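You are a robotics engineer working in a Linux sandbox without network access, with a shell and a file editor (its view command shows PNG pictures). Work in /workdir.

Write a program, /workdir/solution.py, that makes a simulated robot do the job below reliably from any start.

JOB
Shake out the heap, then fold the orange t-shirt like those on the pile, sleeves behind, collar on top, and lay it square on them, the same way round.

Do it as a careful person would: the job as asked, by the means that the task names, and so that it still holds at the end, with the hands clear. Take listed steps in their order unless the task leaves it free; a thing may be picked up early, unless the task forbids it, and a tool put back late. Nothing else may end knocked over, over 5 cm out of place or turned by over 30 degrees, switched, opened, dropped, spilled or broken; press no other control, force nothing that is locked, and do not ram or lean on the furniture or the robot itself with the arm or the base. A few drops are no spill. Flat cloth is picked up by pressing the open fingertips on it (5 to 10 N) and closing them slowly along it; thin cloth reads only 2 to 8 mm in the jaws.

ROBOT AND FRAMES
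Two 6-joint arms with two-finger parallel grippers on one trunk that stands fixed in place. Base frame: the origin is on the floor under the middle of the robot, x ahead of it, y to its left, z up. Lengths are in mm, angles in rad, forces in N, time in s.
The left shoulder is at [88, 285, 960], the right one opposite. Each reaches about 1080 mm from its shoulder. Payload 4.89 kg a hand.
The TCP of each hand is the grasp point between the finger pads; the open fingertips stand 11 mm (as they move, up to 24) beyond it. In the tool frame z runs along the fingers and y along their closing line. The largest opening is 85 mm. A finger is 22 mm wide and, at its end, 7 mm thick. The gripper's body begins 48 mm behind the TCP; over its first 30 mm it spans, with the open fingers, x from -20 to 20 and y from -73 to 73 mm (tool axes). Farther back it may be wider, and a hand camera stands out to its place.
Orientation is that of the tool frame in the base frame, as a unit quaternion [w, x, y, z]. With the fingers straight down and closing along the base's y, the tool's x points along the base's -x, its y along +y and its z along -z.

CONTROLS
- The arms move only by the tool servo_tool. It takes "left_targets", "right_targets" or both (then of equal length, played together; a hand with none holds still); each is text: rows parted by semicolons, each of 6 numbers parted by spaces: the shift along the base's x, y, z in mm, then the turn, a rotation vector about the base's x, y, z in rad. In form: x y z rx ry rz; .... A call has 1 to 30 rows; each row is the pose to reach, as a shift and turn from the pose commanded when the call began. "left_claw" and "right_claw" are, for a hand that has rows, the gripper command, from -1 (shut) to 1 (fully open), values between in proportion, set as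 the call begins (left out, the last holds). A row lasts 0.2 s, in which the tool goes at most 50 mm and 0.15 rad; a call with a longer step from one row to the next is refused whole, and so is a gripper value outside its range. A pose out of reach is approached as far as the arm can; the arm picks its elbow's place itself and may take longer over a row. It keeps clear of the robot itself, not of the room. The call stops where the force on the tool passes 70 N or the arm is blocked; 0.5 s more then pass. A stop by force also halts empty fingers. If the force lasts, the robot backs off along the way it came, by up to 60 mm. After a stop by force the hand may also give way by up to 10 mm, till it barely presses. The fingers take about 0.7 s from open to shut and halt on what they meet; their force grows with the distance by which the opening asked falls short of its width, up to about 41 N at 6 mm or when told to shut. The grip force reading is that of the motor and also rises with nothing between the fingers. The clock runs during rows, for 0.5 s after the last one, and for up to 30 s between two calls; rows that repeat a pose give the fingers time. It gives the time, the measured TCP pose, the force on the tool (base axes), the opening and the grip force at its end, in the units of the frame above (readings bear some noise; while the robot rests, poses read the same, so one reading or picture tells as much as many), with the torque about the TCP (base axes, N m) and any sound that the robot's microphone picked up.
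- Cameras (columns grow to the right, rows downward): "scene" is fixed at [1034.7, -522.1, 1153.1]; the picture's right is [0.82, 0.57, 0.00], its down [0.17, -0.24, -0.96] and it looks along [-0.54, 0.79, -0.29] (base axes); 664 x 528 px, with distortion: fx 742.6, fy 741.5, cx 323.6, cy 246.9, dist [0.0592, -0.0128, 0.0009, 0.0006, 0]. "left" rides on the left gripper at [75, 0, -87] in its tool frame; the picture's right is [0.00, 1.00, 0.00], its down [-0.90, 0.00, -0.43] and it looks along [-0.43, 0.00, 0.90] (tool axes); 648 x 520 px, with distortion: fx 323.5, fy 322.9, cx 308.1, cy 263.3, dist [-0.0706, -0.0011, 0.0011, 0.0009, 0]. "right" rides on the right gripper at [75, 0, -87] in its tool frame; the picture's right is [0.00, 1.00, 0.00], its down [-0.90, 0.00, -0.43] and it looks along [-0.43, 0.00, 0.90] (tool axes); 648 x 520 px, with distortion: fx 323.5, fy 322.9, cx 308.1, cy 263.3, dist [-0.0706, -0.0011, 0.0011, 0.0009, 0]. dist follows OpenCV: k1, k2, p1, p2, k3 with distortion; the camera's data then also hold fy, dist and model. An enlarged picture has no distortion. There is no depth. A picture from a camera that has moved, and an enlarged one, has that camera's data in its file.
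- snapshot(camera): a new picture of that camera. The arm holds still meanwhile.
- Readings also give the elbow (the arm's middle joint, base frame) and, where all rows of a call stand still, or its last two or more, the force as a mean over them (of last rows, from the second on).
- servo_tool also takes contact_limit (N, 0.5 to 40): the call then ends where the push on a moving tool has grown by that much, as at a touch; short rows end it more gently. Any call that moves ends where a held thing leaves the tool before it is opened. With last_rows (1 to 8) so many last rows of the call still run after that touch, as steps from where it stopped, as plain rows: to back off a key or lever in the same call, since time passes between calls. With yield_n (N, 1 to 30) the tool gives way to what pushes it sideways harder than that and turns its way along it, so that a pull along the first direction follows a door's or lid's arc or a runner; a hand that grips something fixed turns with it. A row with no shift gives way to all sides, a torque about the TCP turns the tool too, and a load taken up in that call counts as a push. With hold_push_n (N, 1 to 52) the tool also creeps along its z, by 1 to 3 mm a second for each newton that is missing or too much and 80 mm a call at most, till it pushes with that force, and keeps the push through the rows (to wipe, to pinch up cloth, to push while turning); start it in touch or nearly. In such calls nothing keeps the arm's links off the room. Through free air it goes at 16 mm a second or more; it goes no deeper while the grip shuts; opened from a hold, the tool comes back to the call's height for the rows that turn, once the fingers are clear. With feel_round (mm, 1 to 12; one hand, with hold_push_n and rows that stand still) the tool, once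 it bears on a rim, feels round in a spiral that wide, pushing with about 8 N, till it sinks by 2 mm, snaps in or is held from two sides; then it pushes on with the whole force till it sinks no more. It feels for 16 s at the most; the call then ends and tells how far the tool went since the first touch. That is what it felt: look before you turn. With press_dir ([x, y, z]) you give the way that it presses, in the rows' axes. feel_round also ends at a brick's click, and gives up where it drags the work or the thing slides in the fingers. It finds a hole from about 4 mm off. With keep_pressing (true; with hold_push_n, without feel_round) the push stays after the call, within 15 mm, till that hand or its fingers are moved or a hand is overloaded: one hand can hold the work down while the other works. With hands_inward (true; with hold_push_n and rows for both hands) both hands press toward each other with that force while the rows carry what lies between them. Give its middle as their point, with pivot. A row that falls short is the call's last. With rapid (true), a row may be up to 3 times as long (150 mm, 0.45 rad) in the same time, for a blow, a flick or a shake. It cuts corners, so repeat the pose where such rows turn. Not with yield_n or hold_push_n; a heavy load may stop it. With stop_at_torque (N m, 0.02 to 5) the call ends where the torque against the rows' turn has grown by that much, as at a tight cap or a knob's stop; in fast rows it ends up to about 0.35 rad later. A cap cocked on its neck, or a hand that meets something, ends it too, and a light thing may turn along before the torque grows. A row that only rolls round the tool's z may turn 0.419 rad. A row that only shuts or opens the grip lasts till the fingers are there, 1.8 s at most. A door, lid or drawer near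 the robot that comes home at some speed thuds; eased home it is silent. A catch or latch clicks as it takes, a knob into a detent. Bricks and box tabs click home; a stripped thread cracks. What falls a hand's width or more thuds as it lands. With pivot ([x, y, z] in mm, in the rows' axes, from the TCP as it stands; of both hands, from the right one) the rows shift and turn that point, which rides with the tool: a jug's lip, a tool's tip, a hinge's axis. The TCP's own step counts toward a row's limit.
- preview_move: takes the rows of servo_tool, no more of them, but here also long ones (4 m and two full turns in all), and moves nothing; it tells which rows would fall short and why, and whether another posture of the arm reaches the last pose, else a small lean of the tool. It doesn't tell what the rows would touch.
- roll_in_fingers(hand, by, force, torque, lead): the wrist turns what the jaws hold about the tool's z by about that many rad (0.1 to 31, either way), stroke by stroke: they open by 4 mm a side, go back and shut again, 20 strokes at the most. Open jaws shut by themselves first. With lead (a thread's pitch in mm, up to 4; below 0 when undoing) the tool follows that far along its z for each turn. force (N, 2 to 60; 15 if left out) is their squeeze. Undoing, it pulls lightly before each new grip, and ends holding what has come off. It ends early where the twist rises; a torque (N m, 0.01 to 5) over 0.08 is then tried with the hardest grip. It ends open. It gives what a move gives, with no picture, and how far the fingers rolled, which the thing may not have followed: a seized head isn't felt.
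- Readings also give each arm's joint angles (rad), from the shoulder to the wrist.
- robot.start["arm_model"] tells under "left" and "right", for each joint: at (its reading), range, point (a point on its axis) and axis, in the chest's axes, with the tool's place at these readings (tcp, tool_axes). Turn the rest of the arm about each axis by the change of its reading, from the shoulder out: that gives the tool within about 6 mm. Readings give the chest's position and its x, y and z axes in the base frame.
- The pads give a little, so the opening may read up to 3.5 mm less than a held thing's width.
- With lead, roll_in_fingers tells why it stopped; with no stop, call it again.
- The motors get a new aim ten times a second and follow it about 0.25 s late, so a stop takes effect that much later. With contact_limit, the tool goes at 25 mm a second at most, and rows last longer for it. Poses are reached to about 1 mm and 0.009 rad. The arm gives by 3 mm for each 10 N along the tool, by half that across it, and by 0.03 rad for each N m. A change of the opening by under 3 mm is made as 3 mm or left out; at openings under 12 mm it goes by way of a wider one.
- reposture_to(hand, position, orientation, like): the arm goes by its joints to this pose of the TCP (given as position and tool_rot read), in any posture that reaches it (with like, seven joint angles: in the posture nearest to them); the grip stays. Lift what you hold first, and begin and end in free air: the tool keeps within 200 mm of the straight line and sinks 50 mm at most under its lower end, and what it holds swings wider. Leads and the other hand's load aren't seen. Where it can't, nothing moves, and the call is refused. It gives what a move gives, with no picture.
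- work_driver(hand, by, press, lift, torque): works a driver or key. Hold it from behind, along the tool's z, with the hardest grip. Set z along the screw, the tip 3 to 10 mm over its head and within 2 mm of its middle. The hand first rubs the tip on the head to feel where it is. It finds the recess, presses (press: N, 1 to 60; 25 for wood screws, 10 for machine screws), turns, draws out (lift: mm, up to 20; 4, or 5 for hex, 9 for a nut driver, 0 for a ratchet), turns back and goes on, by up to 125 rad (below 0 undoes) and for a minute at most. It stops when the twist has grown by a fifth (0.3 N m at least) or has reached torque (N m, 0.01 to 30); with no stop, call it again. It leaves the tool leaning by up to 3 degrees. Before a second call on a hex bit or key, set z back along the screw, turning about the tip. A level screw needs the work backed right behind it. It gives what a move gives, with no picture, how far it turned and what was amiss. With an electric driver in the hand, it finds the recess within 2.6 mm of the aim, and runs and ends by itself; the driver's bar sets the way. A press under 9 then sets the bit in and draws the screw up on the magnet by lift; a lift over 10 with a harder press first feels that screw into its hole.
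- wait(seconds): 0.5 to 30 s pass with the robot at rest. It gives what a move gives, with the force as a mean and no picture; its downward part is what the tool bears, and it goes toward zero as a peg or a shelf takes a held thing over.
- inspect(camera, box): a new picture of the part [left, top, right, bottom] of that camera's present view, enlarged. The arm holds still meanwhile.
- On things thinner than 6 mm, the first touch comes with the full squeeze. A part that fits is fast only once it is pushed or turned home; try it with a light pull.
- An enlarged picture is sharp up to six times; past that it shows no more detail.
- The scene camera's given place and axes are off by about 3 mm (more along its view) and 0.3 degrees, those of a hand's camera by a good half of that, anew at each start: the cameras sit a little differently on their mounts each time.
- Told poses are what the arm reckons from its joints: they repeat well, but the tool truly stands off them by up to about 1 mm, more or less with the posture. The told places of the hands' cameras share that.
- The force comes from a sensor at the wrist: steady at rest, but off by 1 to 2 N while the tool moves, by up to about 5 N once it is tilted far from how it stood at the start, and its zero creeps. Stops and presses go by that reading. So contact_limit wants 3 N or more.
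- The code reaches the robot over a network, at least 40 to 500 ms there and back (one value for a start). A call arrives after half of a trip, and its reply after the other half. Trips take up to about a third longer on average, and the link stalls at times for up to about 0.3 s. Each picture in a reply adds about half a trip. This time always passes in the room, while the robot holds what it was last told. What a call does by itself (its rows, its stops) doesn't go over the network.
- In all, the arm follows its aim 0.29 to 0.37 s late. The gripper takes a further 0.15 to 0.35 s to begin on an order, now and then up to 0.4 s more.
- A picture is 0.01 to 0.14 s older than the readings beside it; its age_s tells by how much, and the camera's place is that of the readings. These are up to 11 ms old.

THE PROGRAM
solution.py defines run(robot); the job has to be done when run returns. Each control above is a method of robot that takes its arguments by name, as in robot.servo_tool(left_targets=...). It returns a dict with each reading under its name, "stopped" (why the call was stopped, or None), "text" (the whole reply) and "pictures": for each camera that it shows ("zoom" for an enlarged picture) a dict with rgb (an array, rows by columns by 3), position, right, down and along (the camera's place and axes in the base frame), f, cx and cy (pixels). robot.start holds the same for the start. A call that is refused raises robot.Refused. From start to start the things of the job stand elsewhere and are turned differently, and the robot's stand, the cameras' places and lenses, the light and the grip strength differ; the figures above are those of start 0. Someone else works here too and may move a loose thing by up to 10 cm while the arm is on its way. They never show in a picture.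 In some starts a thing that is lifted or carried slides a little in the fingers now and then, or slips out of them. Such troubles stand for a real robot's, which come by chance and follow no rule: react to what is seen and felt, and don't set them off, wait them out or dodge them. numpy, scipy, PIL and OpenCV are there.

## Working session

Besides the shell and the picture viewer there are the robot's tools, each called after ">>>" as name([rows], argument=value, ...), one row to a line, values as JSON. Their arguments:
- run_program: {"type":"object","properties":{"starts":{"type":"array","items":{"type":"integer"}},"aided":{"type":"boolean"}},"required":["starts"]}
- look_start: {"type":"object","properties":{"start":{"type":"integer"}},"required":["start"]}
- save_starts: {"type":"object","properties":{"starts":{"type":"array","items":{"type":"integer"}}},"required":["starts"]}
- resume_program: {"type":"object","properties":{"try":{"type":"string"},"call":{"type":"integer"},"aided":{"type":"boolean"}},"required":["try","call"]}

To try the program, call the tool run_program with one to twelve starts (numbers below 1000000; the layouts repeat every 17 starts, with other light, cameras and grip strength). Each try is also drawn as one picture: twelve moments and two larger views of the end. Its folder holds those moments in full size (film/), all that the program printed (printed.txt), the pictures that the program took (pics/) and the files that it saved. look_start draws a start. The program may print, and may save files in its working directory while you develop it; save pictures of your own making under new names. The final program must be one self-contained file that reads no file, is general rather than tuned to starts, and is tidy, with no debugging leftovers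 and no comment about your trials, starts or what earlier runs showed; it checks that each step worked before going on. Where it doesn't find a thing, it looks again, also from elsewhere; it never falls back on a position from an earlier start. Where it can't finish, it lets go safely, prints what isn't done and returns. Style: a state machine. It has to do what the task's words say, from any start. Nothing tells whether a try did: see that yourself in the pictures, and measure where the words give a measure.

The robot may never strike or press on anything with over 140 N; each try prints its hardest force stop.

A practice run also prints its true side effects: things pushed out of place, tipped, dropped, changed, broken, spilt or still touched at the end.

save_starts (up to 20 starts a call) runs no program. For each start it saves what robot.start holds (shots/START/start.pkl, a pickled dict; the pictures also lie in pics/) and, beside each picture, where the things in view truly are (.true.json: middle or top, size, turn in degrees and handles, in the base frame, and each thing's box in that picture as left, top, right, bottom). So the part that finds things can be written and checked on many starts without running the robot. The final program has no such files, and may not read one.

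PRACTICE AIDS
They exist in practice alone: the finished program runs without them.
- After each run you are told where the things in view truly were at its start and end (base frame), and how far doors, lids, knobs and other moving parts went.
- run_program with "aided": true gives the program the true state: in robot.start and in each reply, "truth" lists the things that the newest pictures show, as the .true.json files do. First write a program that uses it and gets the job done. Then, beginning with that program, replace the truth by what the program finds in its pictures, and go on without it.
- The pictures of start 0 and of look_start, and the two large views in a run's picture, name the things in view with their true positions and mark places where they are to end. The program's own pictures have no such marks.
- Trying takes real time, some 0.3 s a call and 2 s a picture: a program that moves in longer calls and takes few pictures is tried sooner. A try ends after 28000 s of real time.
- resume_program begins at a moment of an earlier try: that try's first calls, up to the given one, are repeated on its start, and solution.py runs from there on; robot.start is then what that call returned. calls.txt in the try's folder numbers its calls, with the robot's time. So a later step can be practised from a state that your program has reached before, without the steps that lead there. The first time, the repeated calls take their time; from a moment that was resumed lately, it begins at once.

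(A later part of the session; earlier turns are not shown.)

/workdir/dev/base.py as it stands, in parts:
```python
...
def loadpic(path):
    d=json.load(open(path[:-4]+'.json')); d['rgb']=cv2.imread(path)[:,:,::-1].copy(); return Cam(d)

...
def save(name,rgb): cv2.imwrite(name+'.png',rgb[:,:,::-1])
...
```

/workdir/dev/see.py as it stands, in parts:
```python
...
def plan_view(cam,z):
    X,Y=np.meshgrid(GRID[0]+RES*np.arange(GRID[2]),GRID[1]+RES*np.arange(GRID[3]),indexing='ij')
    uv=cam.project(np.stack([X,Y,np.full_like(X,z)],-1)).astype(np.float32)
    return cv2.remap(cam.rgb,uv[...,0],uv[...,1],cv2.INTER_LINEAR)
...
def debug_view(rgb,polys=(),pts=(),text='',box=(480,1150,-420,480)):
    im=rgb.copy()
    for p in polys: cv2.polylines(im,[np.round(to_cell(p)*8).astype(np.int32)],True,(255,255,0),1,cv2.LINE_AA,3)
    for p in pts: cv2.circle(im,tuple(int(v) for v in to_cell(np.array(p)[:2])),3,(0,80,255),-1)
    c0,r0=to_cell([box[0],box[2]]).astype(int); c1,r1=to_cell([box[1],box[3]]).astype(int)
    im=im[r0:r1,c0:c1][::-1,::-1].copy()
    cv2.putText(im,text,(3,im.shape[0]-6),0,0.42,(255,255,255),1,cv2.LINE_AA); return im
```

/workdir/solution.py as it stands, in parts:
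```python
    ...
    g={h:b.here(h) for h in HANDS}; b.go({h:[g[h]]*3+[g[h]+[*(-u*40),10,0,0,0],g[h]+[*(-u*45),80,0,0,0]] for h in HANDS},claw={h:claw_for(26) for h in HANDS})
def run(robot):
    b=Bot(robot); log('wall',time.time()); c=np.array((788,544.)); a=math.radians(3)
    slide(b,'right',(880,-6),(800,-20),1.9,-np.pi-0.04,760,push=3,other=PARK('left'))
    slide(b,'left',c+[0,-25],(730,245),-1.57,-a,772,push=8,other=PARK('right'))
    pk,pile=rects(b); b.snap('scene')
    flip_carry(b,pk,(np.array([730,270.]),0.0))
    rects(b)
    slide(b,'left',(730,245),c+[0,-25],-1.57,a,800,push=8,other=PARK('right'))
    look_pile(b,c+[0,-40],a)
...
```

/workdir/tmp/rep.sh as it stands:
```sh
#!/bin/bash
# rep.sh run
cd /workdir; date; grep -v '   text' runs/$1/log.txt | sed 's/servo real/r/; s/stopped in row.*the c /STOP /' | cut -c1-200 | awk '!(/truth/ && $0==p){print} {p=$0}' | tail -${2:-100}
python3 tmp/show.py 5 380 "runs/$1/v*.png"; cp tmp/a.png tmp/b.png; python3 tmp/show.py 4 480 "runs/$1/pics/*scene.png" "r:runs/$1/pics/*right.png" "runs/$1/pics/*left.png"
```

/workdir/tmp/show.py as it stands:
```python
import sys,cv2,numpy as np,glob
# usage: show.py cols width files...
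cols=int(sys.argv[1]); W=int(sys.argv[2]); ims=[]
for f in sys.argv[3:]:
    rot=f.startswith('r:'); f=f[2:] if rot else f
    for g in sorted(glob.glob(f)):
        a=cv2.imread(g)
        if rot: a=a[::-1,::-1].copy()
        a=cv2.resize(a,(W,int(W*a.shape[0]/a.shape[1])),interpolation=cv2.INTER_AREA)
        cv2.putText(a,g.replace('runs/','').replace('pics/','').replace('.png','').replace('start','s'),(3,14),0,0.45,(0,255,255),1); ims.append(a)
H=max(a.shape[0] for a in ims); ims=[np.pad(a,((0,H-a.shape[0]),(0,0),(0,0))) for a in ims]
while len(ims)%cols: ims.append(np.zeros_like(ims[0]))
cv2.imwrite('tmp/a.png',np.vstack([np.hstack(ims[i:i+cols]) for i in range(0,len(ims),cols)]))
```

```bash
/workdir/tmp/rep.sh 018_start9 | grep -v truth
```

```text
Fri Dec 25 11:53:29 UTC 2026
wall 1798199324.1616862
1 r 2 t 154.6  L [560, 380, 950] y0.00 l0.01 F[0.5, -0.6, 0.1] w30.5 R [880, -6, 783] y1.90 l0.01 F[0.1, 0.3, -0.1] w85.2
2 r 9 t 157.3 stopped in row 2 (right hand): the force on the tool changed by as much as was asked; the  R [880, -6, 750] y1.90 l0.00 F[0.0, 0.6, 1.4] w85.2
3 r 16 t 159.0  R [880, -6, 749] y1.90 l0.00 F[-0.2, -0.3, 3.0] w85.5
4 r 40 t 164.8  R [799, -21, 748] y-1.28 l0.00 F[1.1, -0.2, 3.0] w85.5
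6 r 48 t 166.9  R [799, -20, 818] y-1.28 l0.00 F[0.3, 0.5, -0.5] w85.2
7 r 51 t 170.8  L [788, 519, 794] y-1.57 l0.00 F[1.3, 0.1, -0.2] w84.8 R [560, -380, 950] y0.00 l0.00 F[0.3, 0.5, -0.4] w85.2
8 r 52 t 172.6 STOP L [788, 519, 782] y-1.57 l0.00 F[0.4, 0.4, -0.6] w84.8
9 r 53 t 174.3  L [788, 519, 778] y-1.57 l0.00 F[0.3, -0.5, 3.7] w85.2
10 r 57 t 178.2  L [731, 246, 776] y-1.62 l0.01 F[1.0, 2.4, 9.0] w85.5
12 r 60 t 180.2  L [730, 246, 843] y-1.62 l0.00 F[1.1, 0.2, 0.0] w84.8
13 r 61 t 183.9  L [560, 380, 949] y0.00 l0.01 F[0.7, 0.1, -0.1] w84.8 R [640, 101, 1200] y-0.00 l0.13 F[0.1, 0.5, -0.1] w85.2
rect [733, 278, 220, 198, -1]
rect [742, -25, 215, 185, 6]
16 r 66 t 189.2  L [828, 54, 768] y-1.47 l0.00 F[0.5, 0.6, 0.0] w44.8 R [842, -86, 768] y1.67 l0.00 F[-0.3, 0.3, 0.3] w44.0
17 r 72 t 190.9  L [828, 54, 762] y-1.47 l0.00 F[1.4, 0.3, 0.9] w44.8 R [842, -86, 761] y1.67 l0.00 F[0.6, 0.2, 2.7] w44.0
18 r 91 t 194.6  L [829, 54, 762] y-1.47 l0.01 F[1.8, -0.4, 6.9] w6.5 R [842, -85, 762] y1.67 l0.00 F[-0.9, -0.5, 7.5] w7.5
20 r 117 t 199.7  L [652, 39, 1020] y-1.47 l0.30 F[1.2, -0.2, -0.6] w6.5 R [668, -105, 1020] y1.67 l0.30 F[0.1, 1.2, -0.4] w7.2
22 r 139 t 204.2  L [830, 342, 1018] y-1.57 l0.80 F[2.2, 0.5, -2.4] w6.0 R [830, 198, 1018] y1.58 l0.80 F[-0.1, 1.5, 0.0] w6.8
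25 r 157 t 208.1  L [713, 342, 919] y-1.57 l0.87 F[2.6, 0.1, -2.0] w6.0 R [712, 198, 920] y1.57 l0.87 F[0.2, 1.3, 0.5] w6.8
28 r 180 t 212.0  L [622, 342, 797] y-1.57 l0.96 F[3.2, 0.5, -0.1] w6.0 R [623, 198, 797] y1.57 l0.96 F[-0.1, 1.2, 3.8] w6.8
30 r 198 t 216.2  L [579, 342, 876] y-1.57 l0.96 F[2.4, 0.7, -1.3] w26.0 R [579, 198, 875] y1.57 l0.95 F[-0.2, 1.0, 0.4] w26.0
31 r 200 t 220.0  L [560, 380, 950] y0.01 l0.00 F[1.6, 0.1, -0.7] w26.0 R [640, 101, 1200] y-0.01 l0.13 F[-0.1, 0.7, 0.1] w84.8
rect [740, 277, 244, 218, 0]
33 r 203 t 224.8  L [730, 245, 823] y-1.57 l0.00 F[1.0, -0.8, 0.1] w85.2 R [560, -380, 950] y0.00 l0.01 F[0.0, 0.7, -0.4] w84.8
34 r 211 t 227.5 STOP L [730, 245, 791] y-1.57 l0.00 F[1.6, -0.2, 1.8] w85.2
35 r 219 t 229.2  L [730, 245, 789] y-1.57 l0.01 F[1.0, 0.1, 6.0] w85.5
36 r 245 t 233.0  L [787, 517, 788] y-1.52 l0.00 F[0.2, -2.4, 7.2] w86.0
38 r 256 t 235.1  L [788, 519, 854] y-1.52 l0.01 F[0.4, -0.8, -0.2] w85.2
39 r 259 t 238.5  L [778, 504, 1021] y0.00 l0.00 F[0.6, 0.4, -0.2] w85.2
```

View /workdir/tmp/b.png

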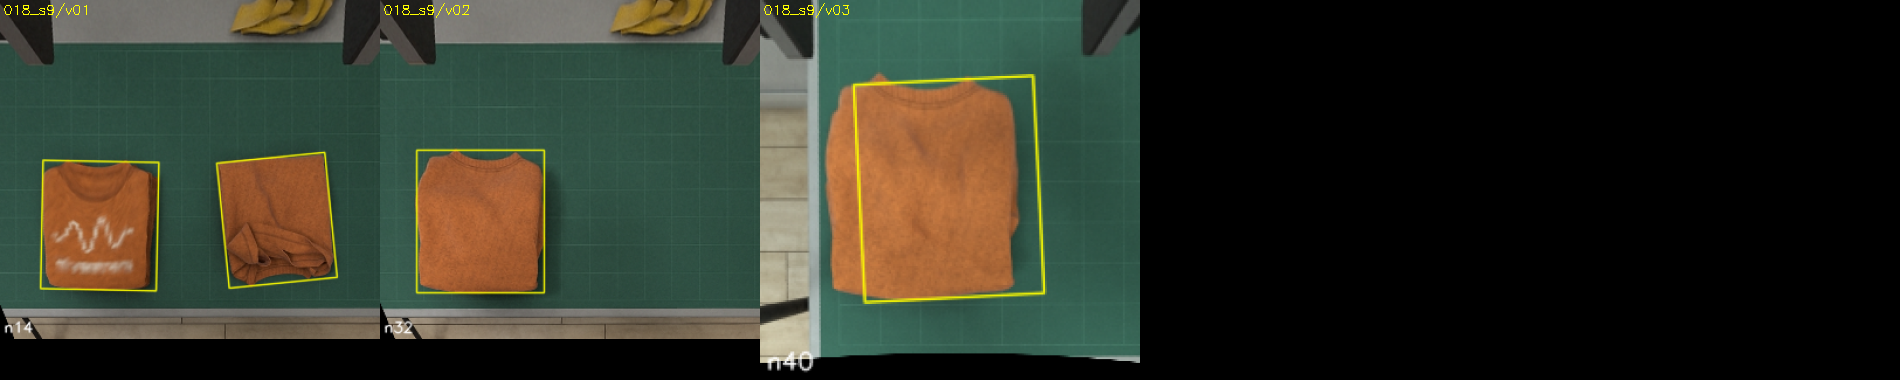

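View /workdir/tmp/a.png

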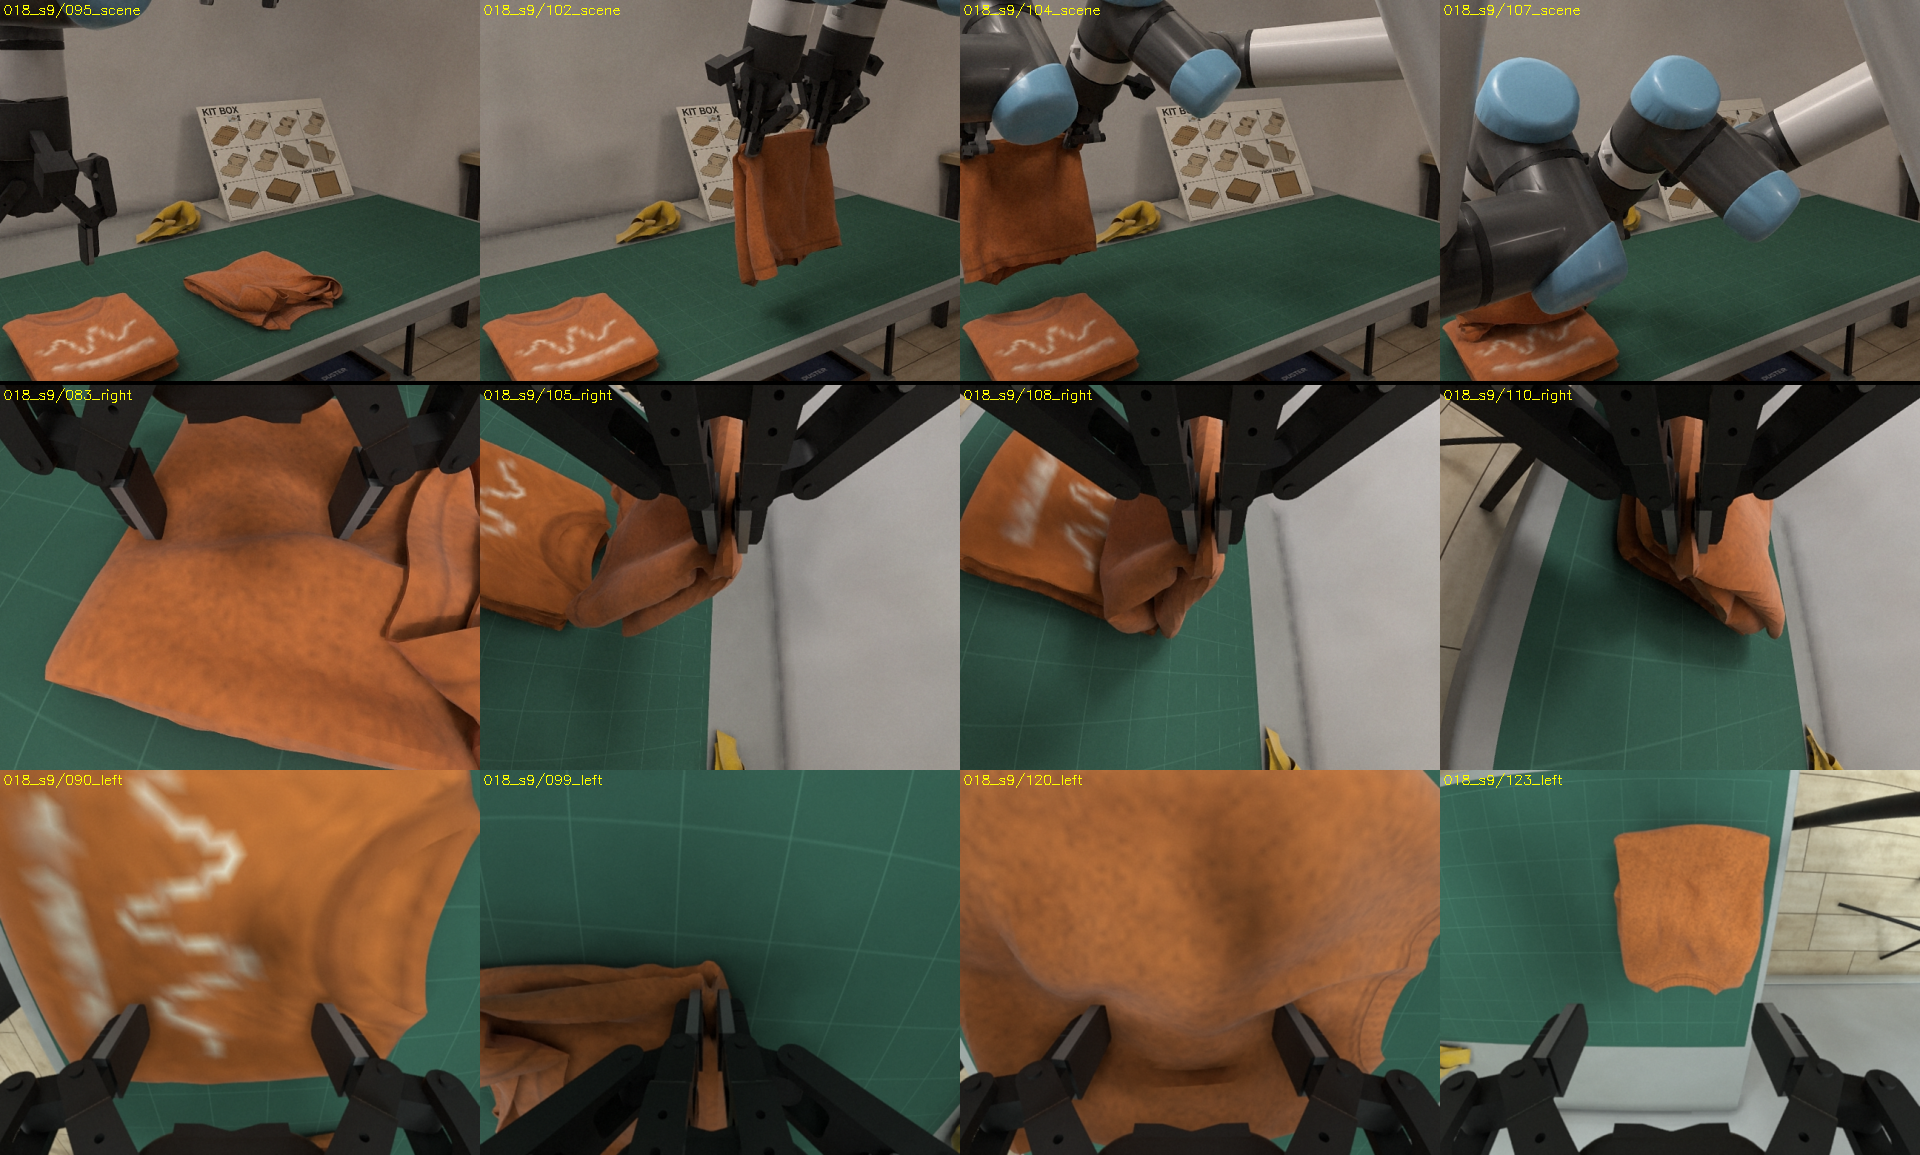

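```bash
cd /workdir && grep truth runs/018_start9/log.txt | uniq | cut -c1-220; ls runs/018_start9/film; python3 - <<'E'
import json,glob
for g in sorted(glob.glob('/workdir/runs/018_start9/pics/*.true.json')):
    t=json.load(open(g)); print(g[-22:],[(p['centre'],p.get('yaw')) for p in t if 'fold' in p['name']])
E
```

```text
   truth {'centre': [760, -24, 742], 'top_z': 777, 'own_corners': [[650, -92, 748], [662, -6, 765], [763, -22, 734], [754, -7, 740]], 'lies_open': 0.26, 'neck': [654, -36, 732]}
   truth {'centre': [760, -24, 743], 'top_z': 777, 'own_corners': [[649, -92, 746], [662, -6, 766], [764, -22, 737], [754, -8, 744]], 'lies_open': 0.27, 'neck': [654, -36, 732]}
   truth {'centre': [770, -22, 742], 'top_z': 781, 'own_corners': [[668, -98, 743], [675, 1, 765], [773, -20, 738], [764, -5, 745]], 'lies_open': 0.25, 'neck': [663, -30, 732]}
   truth {'centre': [664, -33, 918], 'top_z': 1020, 'own_corners': [[663, -115, 821], [638, 32, 817], [678, -30, 904], [656, -18, 905]], 'lies_open': 0.09, 'neck': [685, -37, 798]}
   truth {'centre': [851, 269, 921], 'top_z': 1021, 'own_corners': [[843, 192, 822], [841, 335, 817], [862, 271, 906], [842, 285, 904]], 'lies_open': 0.09, 'neck': [874, 261, 805]}
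   truth {'centre': [852, 269, 921], 'top_z': 1021, 'own_corners': [[845, 192, 822], [843, 335, 817], [863, 271, 906], [843, 285, 904]], 'lies_open': 0.09, 'neck': [879, 261, 805]}
   truth {'centre': [757, 269, 833], 'top_z': 923, 'own_corners': [[799, 191, 777], [801, 334, 776], [757, 271, 809], [734, 280, 801]], 'lies_open': 0.19, 'neck': [858, 263, 760]}
   truth {'centre': [714, 268, 786], 'top_z': 810, 'own_corners': [[789, 187, 775], [790, 347, 775], [738, 269, 792], [722, 280, 784]], 'lies_open': 0.28, 'neck': [836, 264, 773]}
   truth {'centre': [715, 268, 787], 'top_z': 811, 'own_corners': [[790, 187, 775], [790, 347, 776], [739, 269, 791], [722, 280, 784]], 'lies_open': 0.3, 'neck': [837, 263, 773]}
   truth {'centre': [772, 533, 785], 'top_z': 814, 'own_corners': [[847, 450, 775], [846, 610, 776], [796, 534, 789], [780, 544, 784]], 'lies_open': 0.29, 'neck': [897, 534, 773]}
   truth {'centre': [772, 533, 786], 'top_z': 811, 'own_corners': [[847, 449, 774], [846, 610, 776], [796, 534, 791], [779, 544, 785]], 'lies_open': 0.3, 'neck': [897, 533, 773]}
00_146s.png
01_155s.png
02_165s.png
03_174s.png
04_184s.png
05_185s.png
06_200s.png
07_205s.png
08_208s.png
09_220s.png
10_233s.png
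11_239s.png
```

View /workdir/runs/018_start9/film.png

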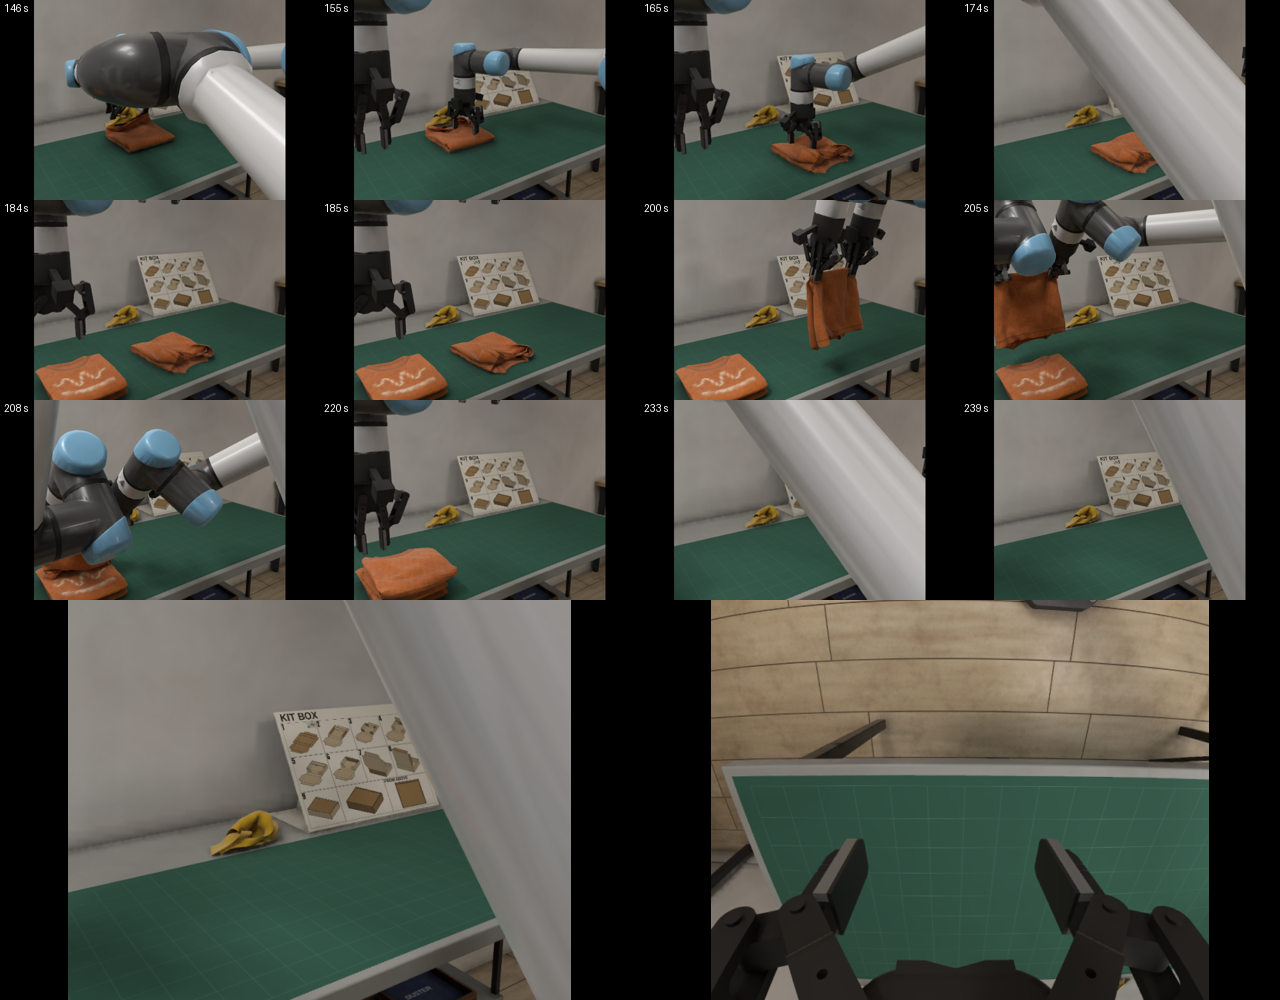

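```bash
cd /workdir && grep -n 'truth' runs/010_start9/log.txt | head -6 | cut -c1-220; python3 tmp/show.py 3 620 'r:runs/010_start9/pics/044_zoom.png' 'r:runs/010_start9/pics/05*_zoom.png' 'r:runs/010_start9/pics/06*_zoom.png'; python3 - <<'E'
import cv2
a=cv2.imread('/workdir/runs/010_start9/pics/051_scene.png')[280:480,100:520]; b=cv2.imread('/workdir/tmp/a.png'); a=cv2.resize(a,None,fx=2.5,fy=2.5)
import numpy as np
cv2.imwrite('/workdir/tmp/a.png',np.vstack([b,np.pad(a,((0,0),(0,b.shape[1]-a.shape[1]),(0,0)))]))
E
```

```text
3:   truth {'centre': [852, -3, 733], 'top_z': 757, 'own_corners': [[625, 135, 743], [632, -175, 740], [970, -238, 737], [922, 204, 734]], 'lies_open': 0.95, 'neck': [1043, 7, 732]}
10:   truth {'centre': [850, 28, 736], 'top_z': 756, 'own_corners': [[624, 127, 744], [638, -68, 746], [971, 17, 743], [923, 203, 734]], 'lies_open': 0.69, 'neck': [1044, 8, 732]}
13:   truth {'centre': [844, 23, 735], 'top_z': 755, 'own_corners': [[613, 114, 743], [625, -64, 747], [970, 21, 746], [922, 204, 733]], 'lies_open': 0.69, 'neck': [1036, 6, 732]}
18:   truth {'centre': [847, -14, 739], 'top_z': 767, 'own_corners': [[619, 29, 747], [620, -50, 748], [975, 7, 738], [970, -8, 744]], 'lies_open': 0.42, 'neck': [1038, 1, 732]}
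21:   truth {'centre': [842, -11, 739], 'top_z': 775, 'own_corners': [[619, 26, 746], [617, -41, 749], [969, 8, 741], [958, -4, 760]], 'lies_open': 0.43, 'neck': [1031, 0, 732]}
28:   truth {'centre': [689, -9, 751], 'top_z': 798, 'own_corners': [[634, 32, 746], [652, -38, 735], [717, -40, 759], [701, -26, 783]], 'lies_open': 0.18, 'neck': [758, -72, 757]}
```

View /workdir/tmp/a.png

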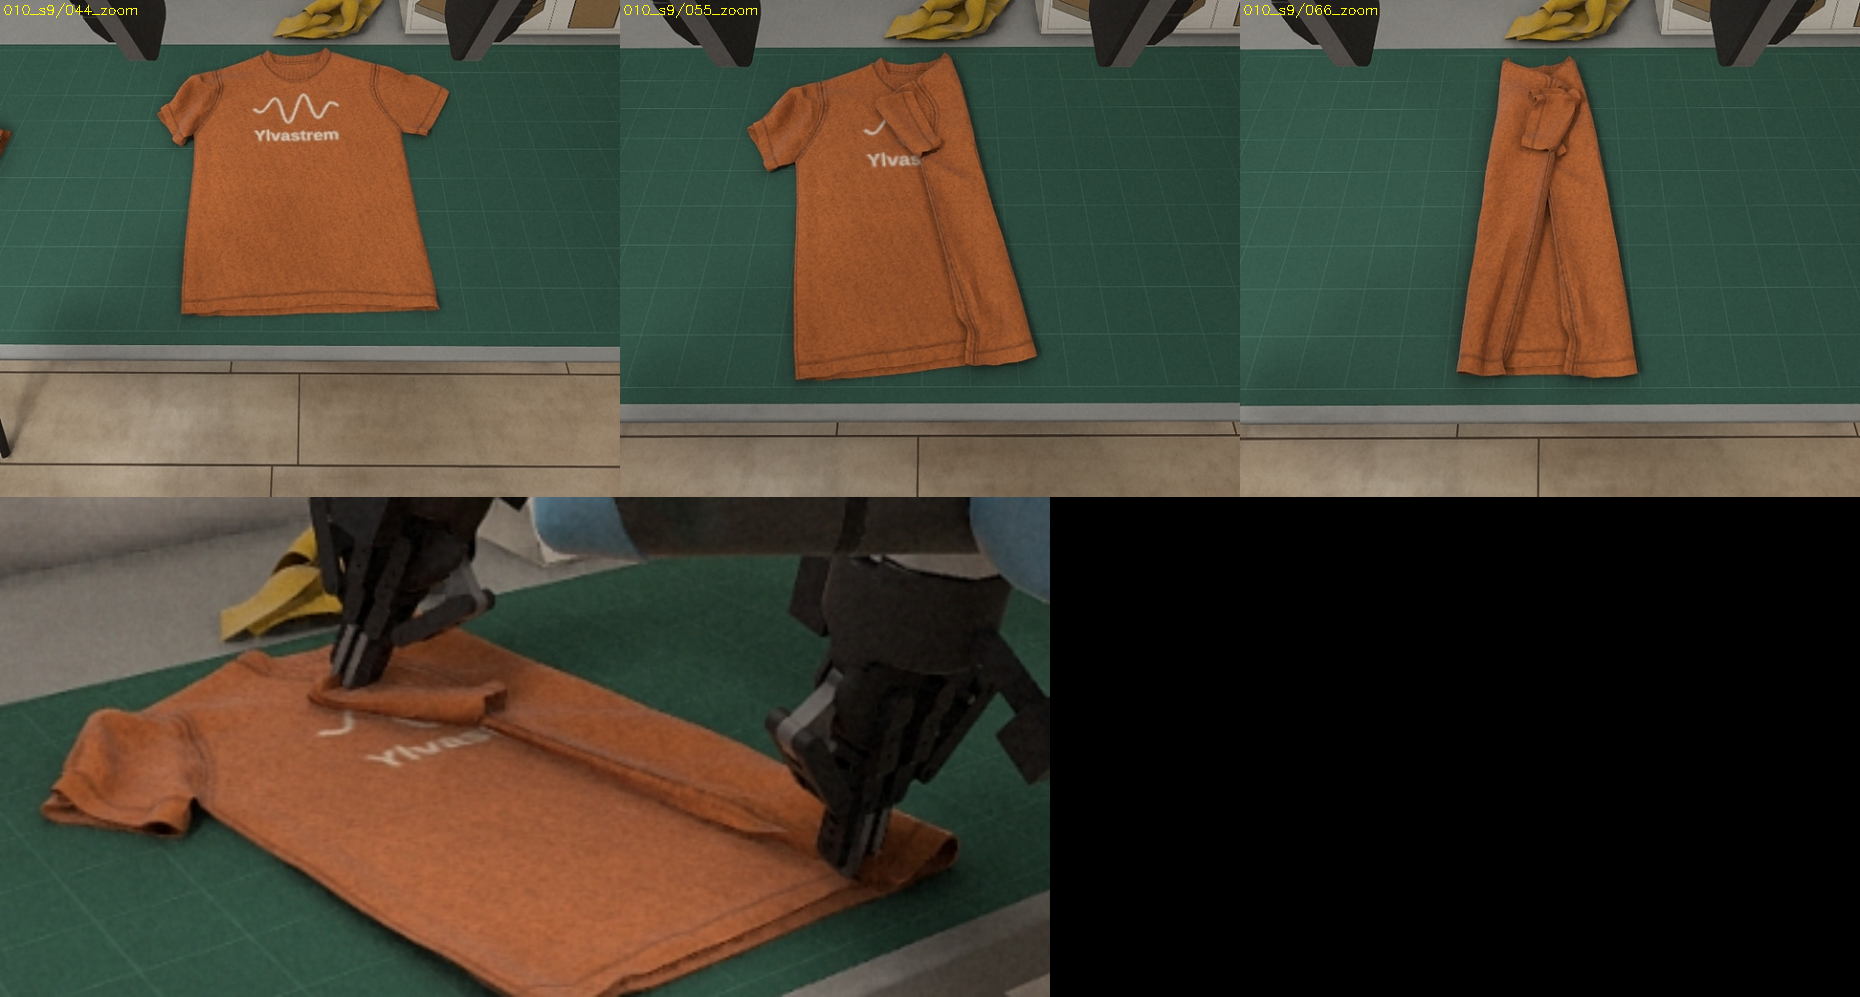

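```bash
cd /workdir && python3 - <<'E'
s=open('/workdir/runs/005_start9/solution.py').read()
print(s[s.find('def run('):])
E
cut -c1-190 runs/005_start9/log.txt | grep -v truth | sed -n 1,40p; python3 tmp/show.py 6 310 'runs/005_start9/v*.png' 'runs/005_start10/v*.png' 'runs/005_start8/v*.png' 'runs/005_start11/v*.png'
```

```text
def run(robot):
    b=Bot(robot)
    lat,mode={0:(115,'across'),1:(115,'along'),2:(215,'across'),4:(160,'across'),5:(215,'along'),8:(115,'across'),9:(160,'across'),10:(215,'across'),11:(90,'across'),12:(115,'across'),13:(160,'along'),15:(130,'across')}[START]
    f=diag(b,robot)
    shoulders(b,f,lat,mode)
    if START in (8,9,10): lay2(b,(990,0),0,1,390)
    else: lay2(b,(645,0),0,-1,380,start=(1000,0))
    f=look(b)
    print(START,f.match,f.cover,f.white)
    if START in (8,9,10): return
    shoulders(b,f,115,'across')
    lay2(b,(645,0),0,-1,390,start=(1000,0))
    f=look(b)
    print(START,f.match,f.cover,f.white)

1 servo real 5 t 2.9  L [845, 295, 761] y0.20 l0.00 F[0.6, 0.1, 1.6] w40.0
2 servo real 17 t 4.5  L [845, 295, 758] y0.20 l0.00 F[0.7, 0.9, 4.0] w40.0
3 servo real 87 t 10.6  L [846, 294, 759] y0.20 l0.01 F[2.0, -0.8, 7.0] w6.5
4 servo real 175 t 17.5  L [719, -219, 1196] y-0.49 l0.56 F[1.7, 0.1, -1.7] w5.2 R [500, -480, 1000] y0.00 l0.00 F[0.0, 0.1, -0.1] w85.2
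5 servo real 268 t 21.8  L [721, 200, 776] y-0.31 l0.00 F[1.7, -0.7, 0.6] w5.2
6 servo real 363 t 25.0  R [639, -120, 1200] y0.00 l0.13 F[0.1, 0.1, -0.4] w85.2
look n7 m0.25 c0.48 o312 w144 a-5 [596, 40]
8 servo real 502 t 29.6  R [707, -190, 760] y1.49 l0.00 F[0.8, 0.5, 0.1] w40.8
9 servo real 548 t 31.3  R [707, -190, 755] y1.49 l0.00 F[-0.2, 0.6, 3.7] w40.8
10 servo real 750 t 37.3  R [707, -190, 756] y1.50 l0.01 F[-1.4, 0.3, 6.8] w2.8
11 servo real 818 t 40.2  L [740, 195, 1079] y-0.27 l0.01 F[0.7, 0.7, -1.1] w5.2 R [739, -196, 1077] y1.53 l0.00 F[0.1, 1.1, -0.5] w2.8
12 servo real 847 t 42.6 stopped in row 1 (left hand): the force on the tool changed by as much as was asked; the c L [740, 220, 1080] y-0.27 l0.00 F[0.7, -1.7, -0.2] w5.2 R [740, -219, 1079
   text stopped in row 1 (left hand): the force on the tool changed by as much as was asked; the commanded pose now lies on the row's line, as far along as the tool got
D 432.8013217847001 5.2 2.8
13 servo real 886 t 45.3  L [945, 216, 1081] y-0.27 l0.26 F[0.8, -1.7, -1.1] w5.2 R [944, -216, 1080] y1.53 l0.26 F[-0.3, 1.9, -0.1] w2.8
14 servo real 974 t 49.3  L [626, 216, 768] y-0.27 l0.01 F[1.3, -1.5, 0.6] w5.2 R [626, -216, 768] y1.53 l0.00 F[0.7, 2.2, 0.1] w2.8
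15 servo real 1019 t 52.2  L [624, 217, 838] y-0.27 l0.01 F[1.1, 0.9, -0.9] w40.0 R [625, -216, 838] y1.53 l0.00 F[0.2, 0.2, -0.9] w40.0
16 servo real 1023 t 55.7  L [560, 380, 950] y-0.01 l0.01 F[0.6, -0.1, -0.6] w40.0 R [640, -19, 1200] y0.00 l0.13 F[0.0, 1.0, -0.2] w85.2
look n17 m0.46 c0.63 o0 w2408 a-140 [832, 184]
18 servo real 1038 t 60.9  L [693, 251, 761] y0.28 l0.01 F[0.7, 0.4, -0.5] w30.0 R [882, 13, 761] y1.76 l0.18 F[-0.6, -0.1, 0.7] w29.5
19 servo real 1059 t 62.6  L [693, 251, 756] y0.28 l0.00 F[0.5, 1.0, 4.7] w30.0 R [883, 14, 756] y1.76 l0.17 F[0.3, -1.5, 6.2] w30.0
20 servo real 1084 t 64.5  L [693, 250, 756] y0.28 l0.01 F[2.0, -1.0, 6.3] w2.8 R [882, 14, 757] y1.76 l0.17 F[-0.6, -0.5, 7.4] w2.5
21 servo real 1138 t 68.3  L [739, 152, 1176] y-0.40 l0.01 F[0.9, -0.3, -1.9] w2.8 R [739, -152, 1176] y1.09 l0.00 F[0.0, 1.0, -0.5] w2.5
22 servo real 1161 t 70.3 stopped in row 1 (left hand): the force on the tool changed by as much as was asked; the c L [740, 167, 1179] y-0.39 l0.00 F[2.5, -2.7, -0.7] w2.8 R [740, -166, 117
   text stopped in row 1 (left hand): the force on the tool changed by as much as was asked; the commanded pose now lies on the row's line, as far along as the tool got
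D 327.60029976005717 2.8 2.5
23 servo real 1189 t 73.0  L [740, 167, 1179] y-0.40 l0.00 F[0.6, -1.6, -1.0] w2.8 R [740, -167, 1178] y1.08 l0.00 F[0.2, 3.4, -0.8] w2.5
24 servo real 1211 t 75.4  L [570, 164, 1179] y-0.39 l0.00 F[1.1, -1.4, 0.3] w2.8 R [570, -163, 1180] y1.08 l0.00 F[-0.1, 1.7, -0.5] w2.5
25 servo real 1254 t 80.4  L [990, 164, 769] y-0.39 l0.19 F[1.2, -0.6, -0.3] w2.8 R [990, -164, 768] y1.09 l0.20 F[-0.4, 1.6, 0.5] w2.5
26 servo real 1268 t 83.2  L [990, 164, 838] y-0.39 l0.22 F[0.5, -1.1, -0.9] w40.0 R [990, -164, 838] y1.09 l0.22 F[-0.3, 0.7, -0.4] w40.5
27 servo real 1272 t 86.7  L [560, 380, 949] y-0.00 l0.00 F[-0.1, -0.1, -0.1] w40.0 R [640, -20, 1200] y-0.01 l0.14 F[0.4, 0.4, -0.6] w85.2
look n28 m0.83 c0.98 o112 w2836 a-177 [1066, 3]
```

View /workdir/tmp/a.png

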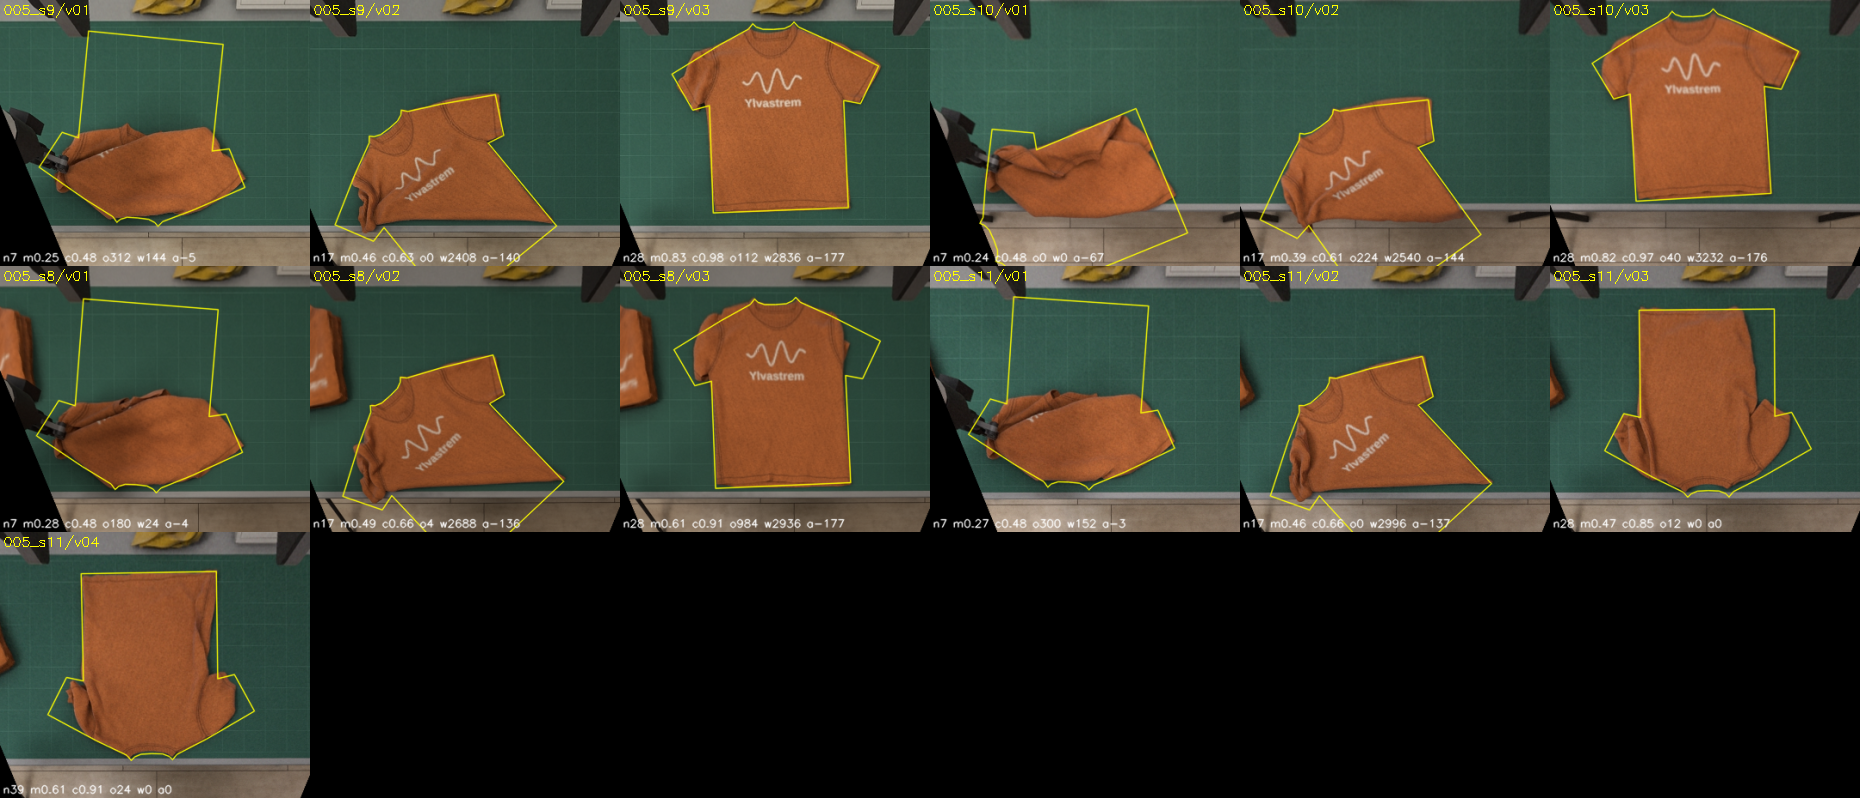

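```bash
cd /workdir && cat > tmp/heaps.py <<'E'
import sys,glob,json
exec(open('dev/base.py').read()); exec(open('dev/see.py').read())
ims=[]
for s in range(17):
    best=None
    for cam in ('left','right'):
        g=glob.glob(f'shots/{s}/pics/*_{cam}.png')[0]; t=json.load(open(g[:-4]+'.true.json'))
        sh=[p for p in t if p['name']=='orange t-shirt']
        if not sh: continue
        c=loadpic(g); v=plan_view(c,745); sh=sh[0]; d=abs(c.c[1]-sh['centre'][1])
        if best is None or d<best[0]: best=(d,v,sh,cam)
    if best is None: continue
    d,v,sh,cam=best; c=sh['centre']
    ims.append(debug_view(v,[],[sh['own_corners'][2]],f'{s} {cam}',box=(c[0]-190,c[0]+190,c[1]-190,c[1]+190)))
ims=[cv2.resize(i,(300,300)) for i in ims]
while len(ims)%6: ims.append(ims[0]*0)
save('tmp/c',np.vstack([np.hstack(ims[i:i+6]) for i in range(0,len(ims),6)]))
E
python3 tmp/heaps.py
```

```text
Traceback (most recent call last):
  File "/workdir/tmp/heaps.py", line 8, in <module>
    sh=[p for p in t if p['name']=='orange t-shirt']
                        ~^^^^^^^^
TypeError: string indices must be integers, not 'str'
```

View /workdir/tmp/c.png

```text
The path /workdir/tmp/c.png does not exist. Please provide a valid path.
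```

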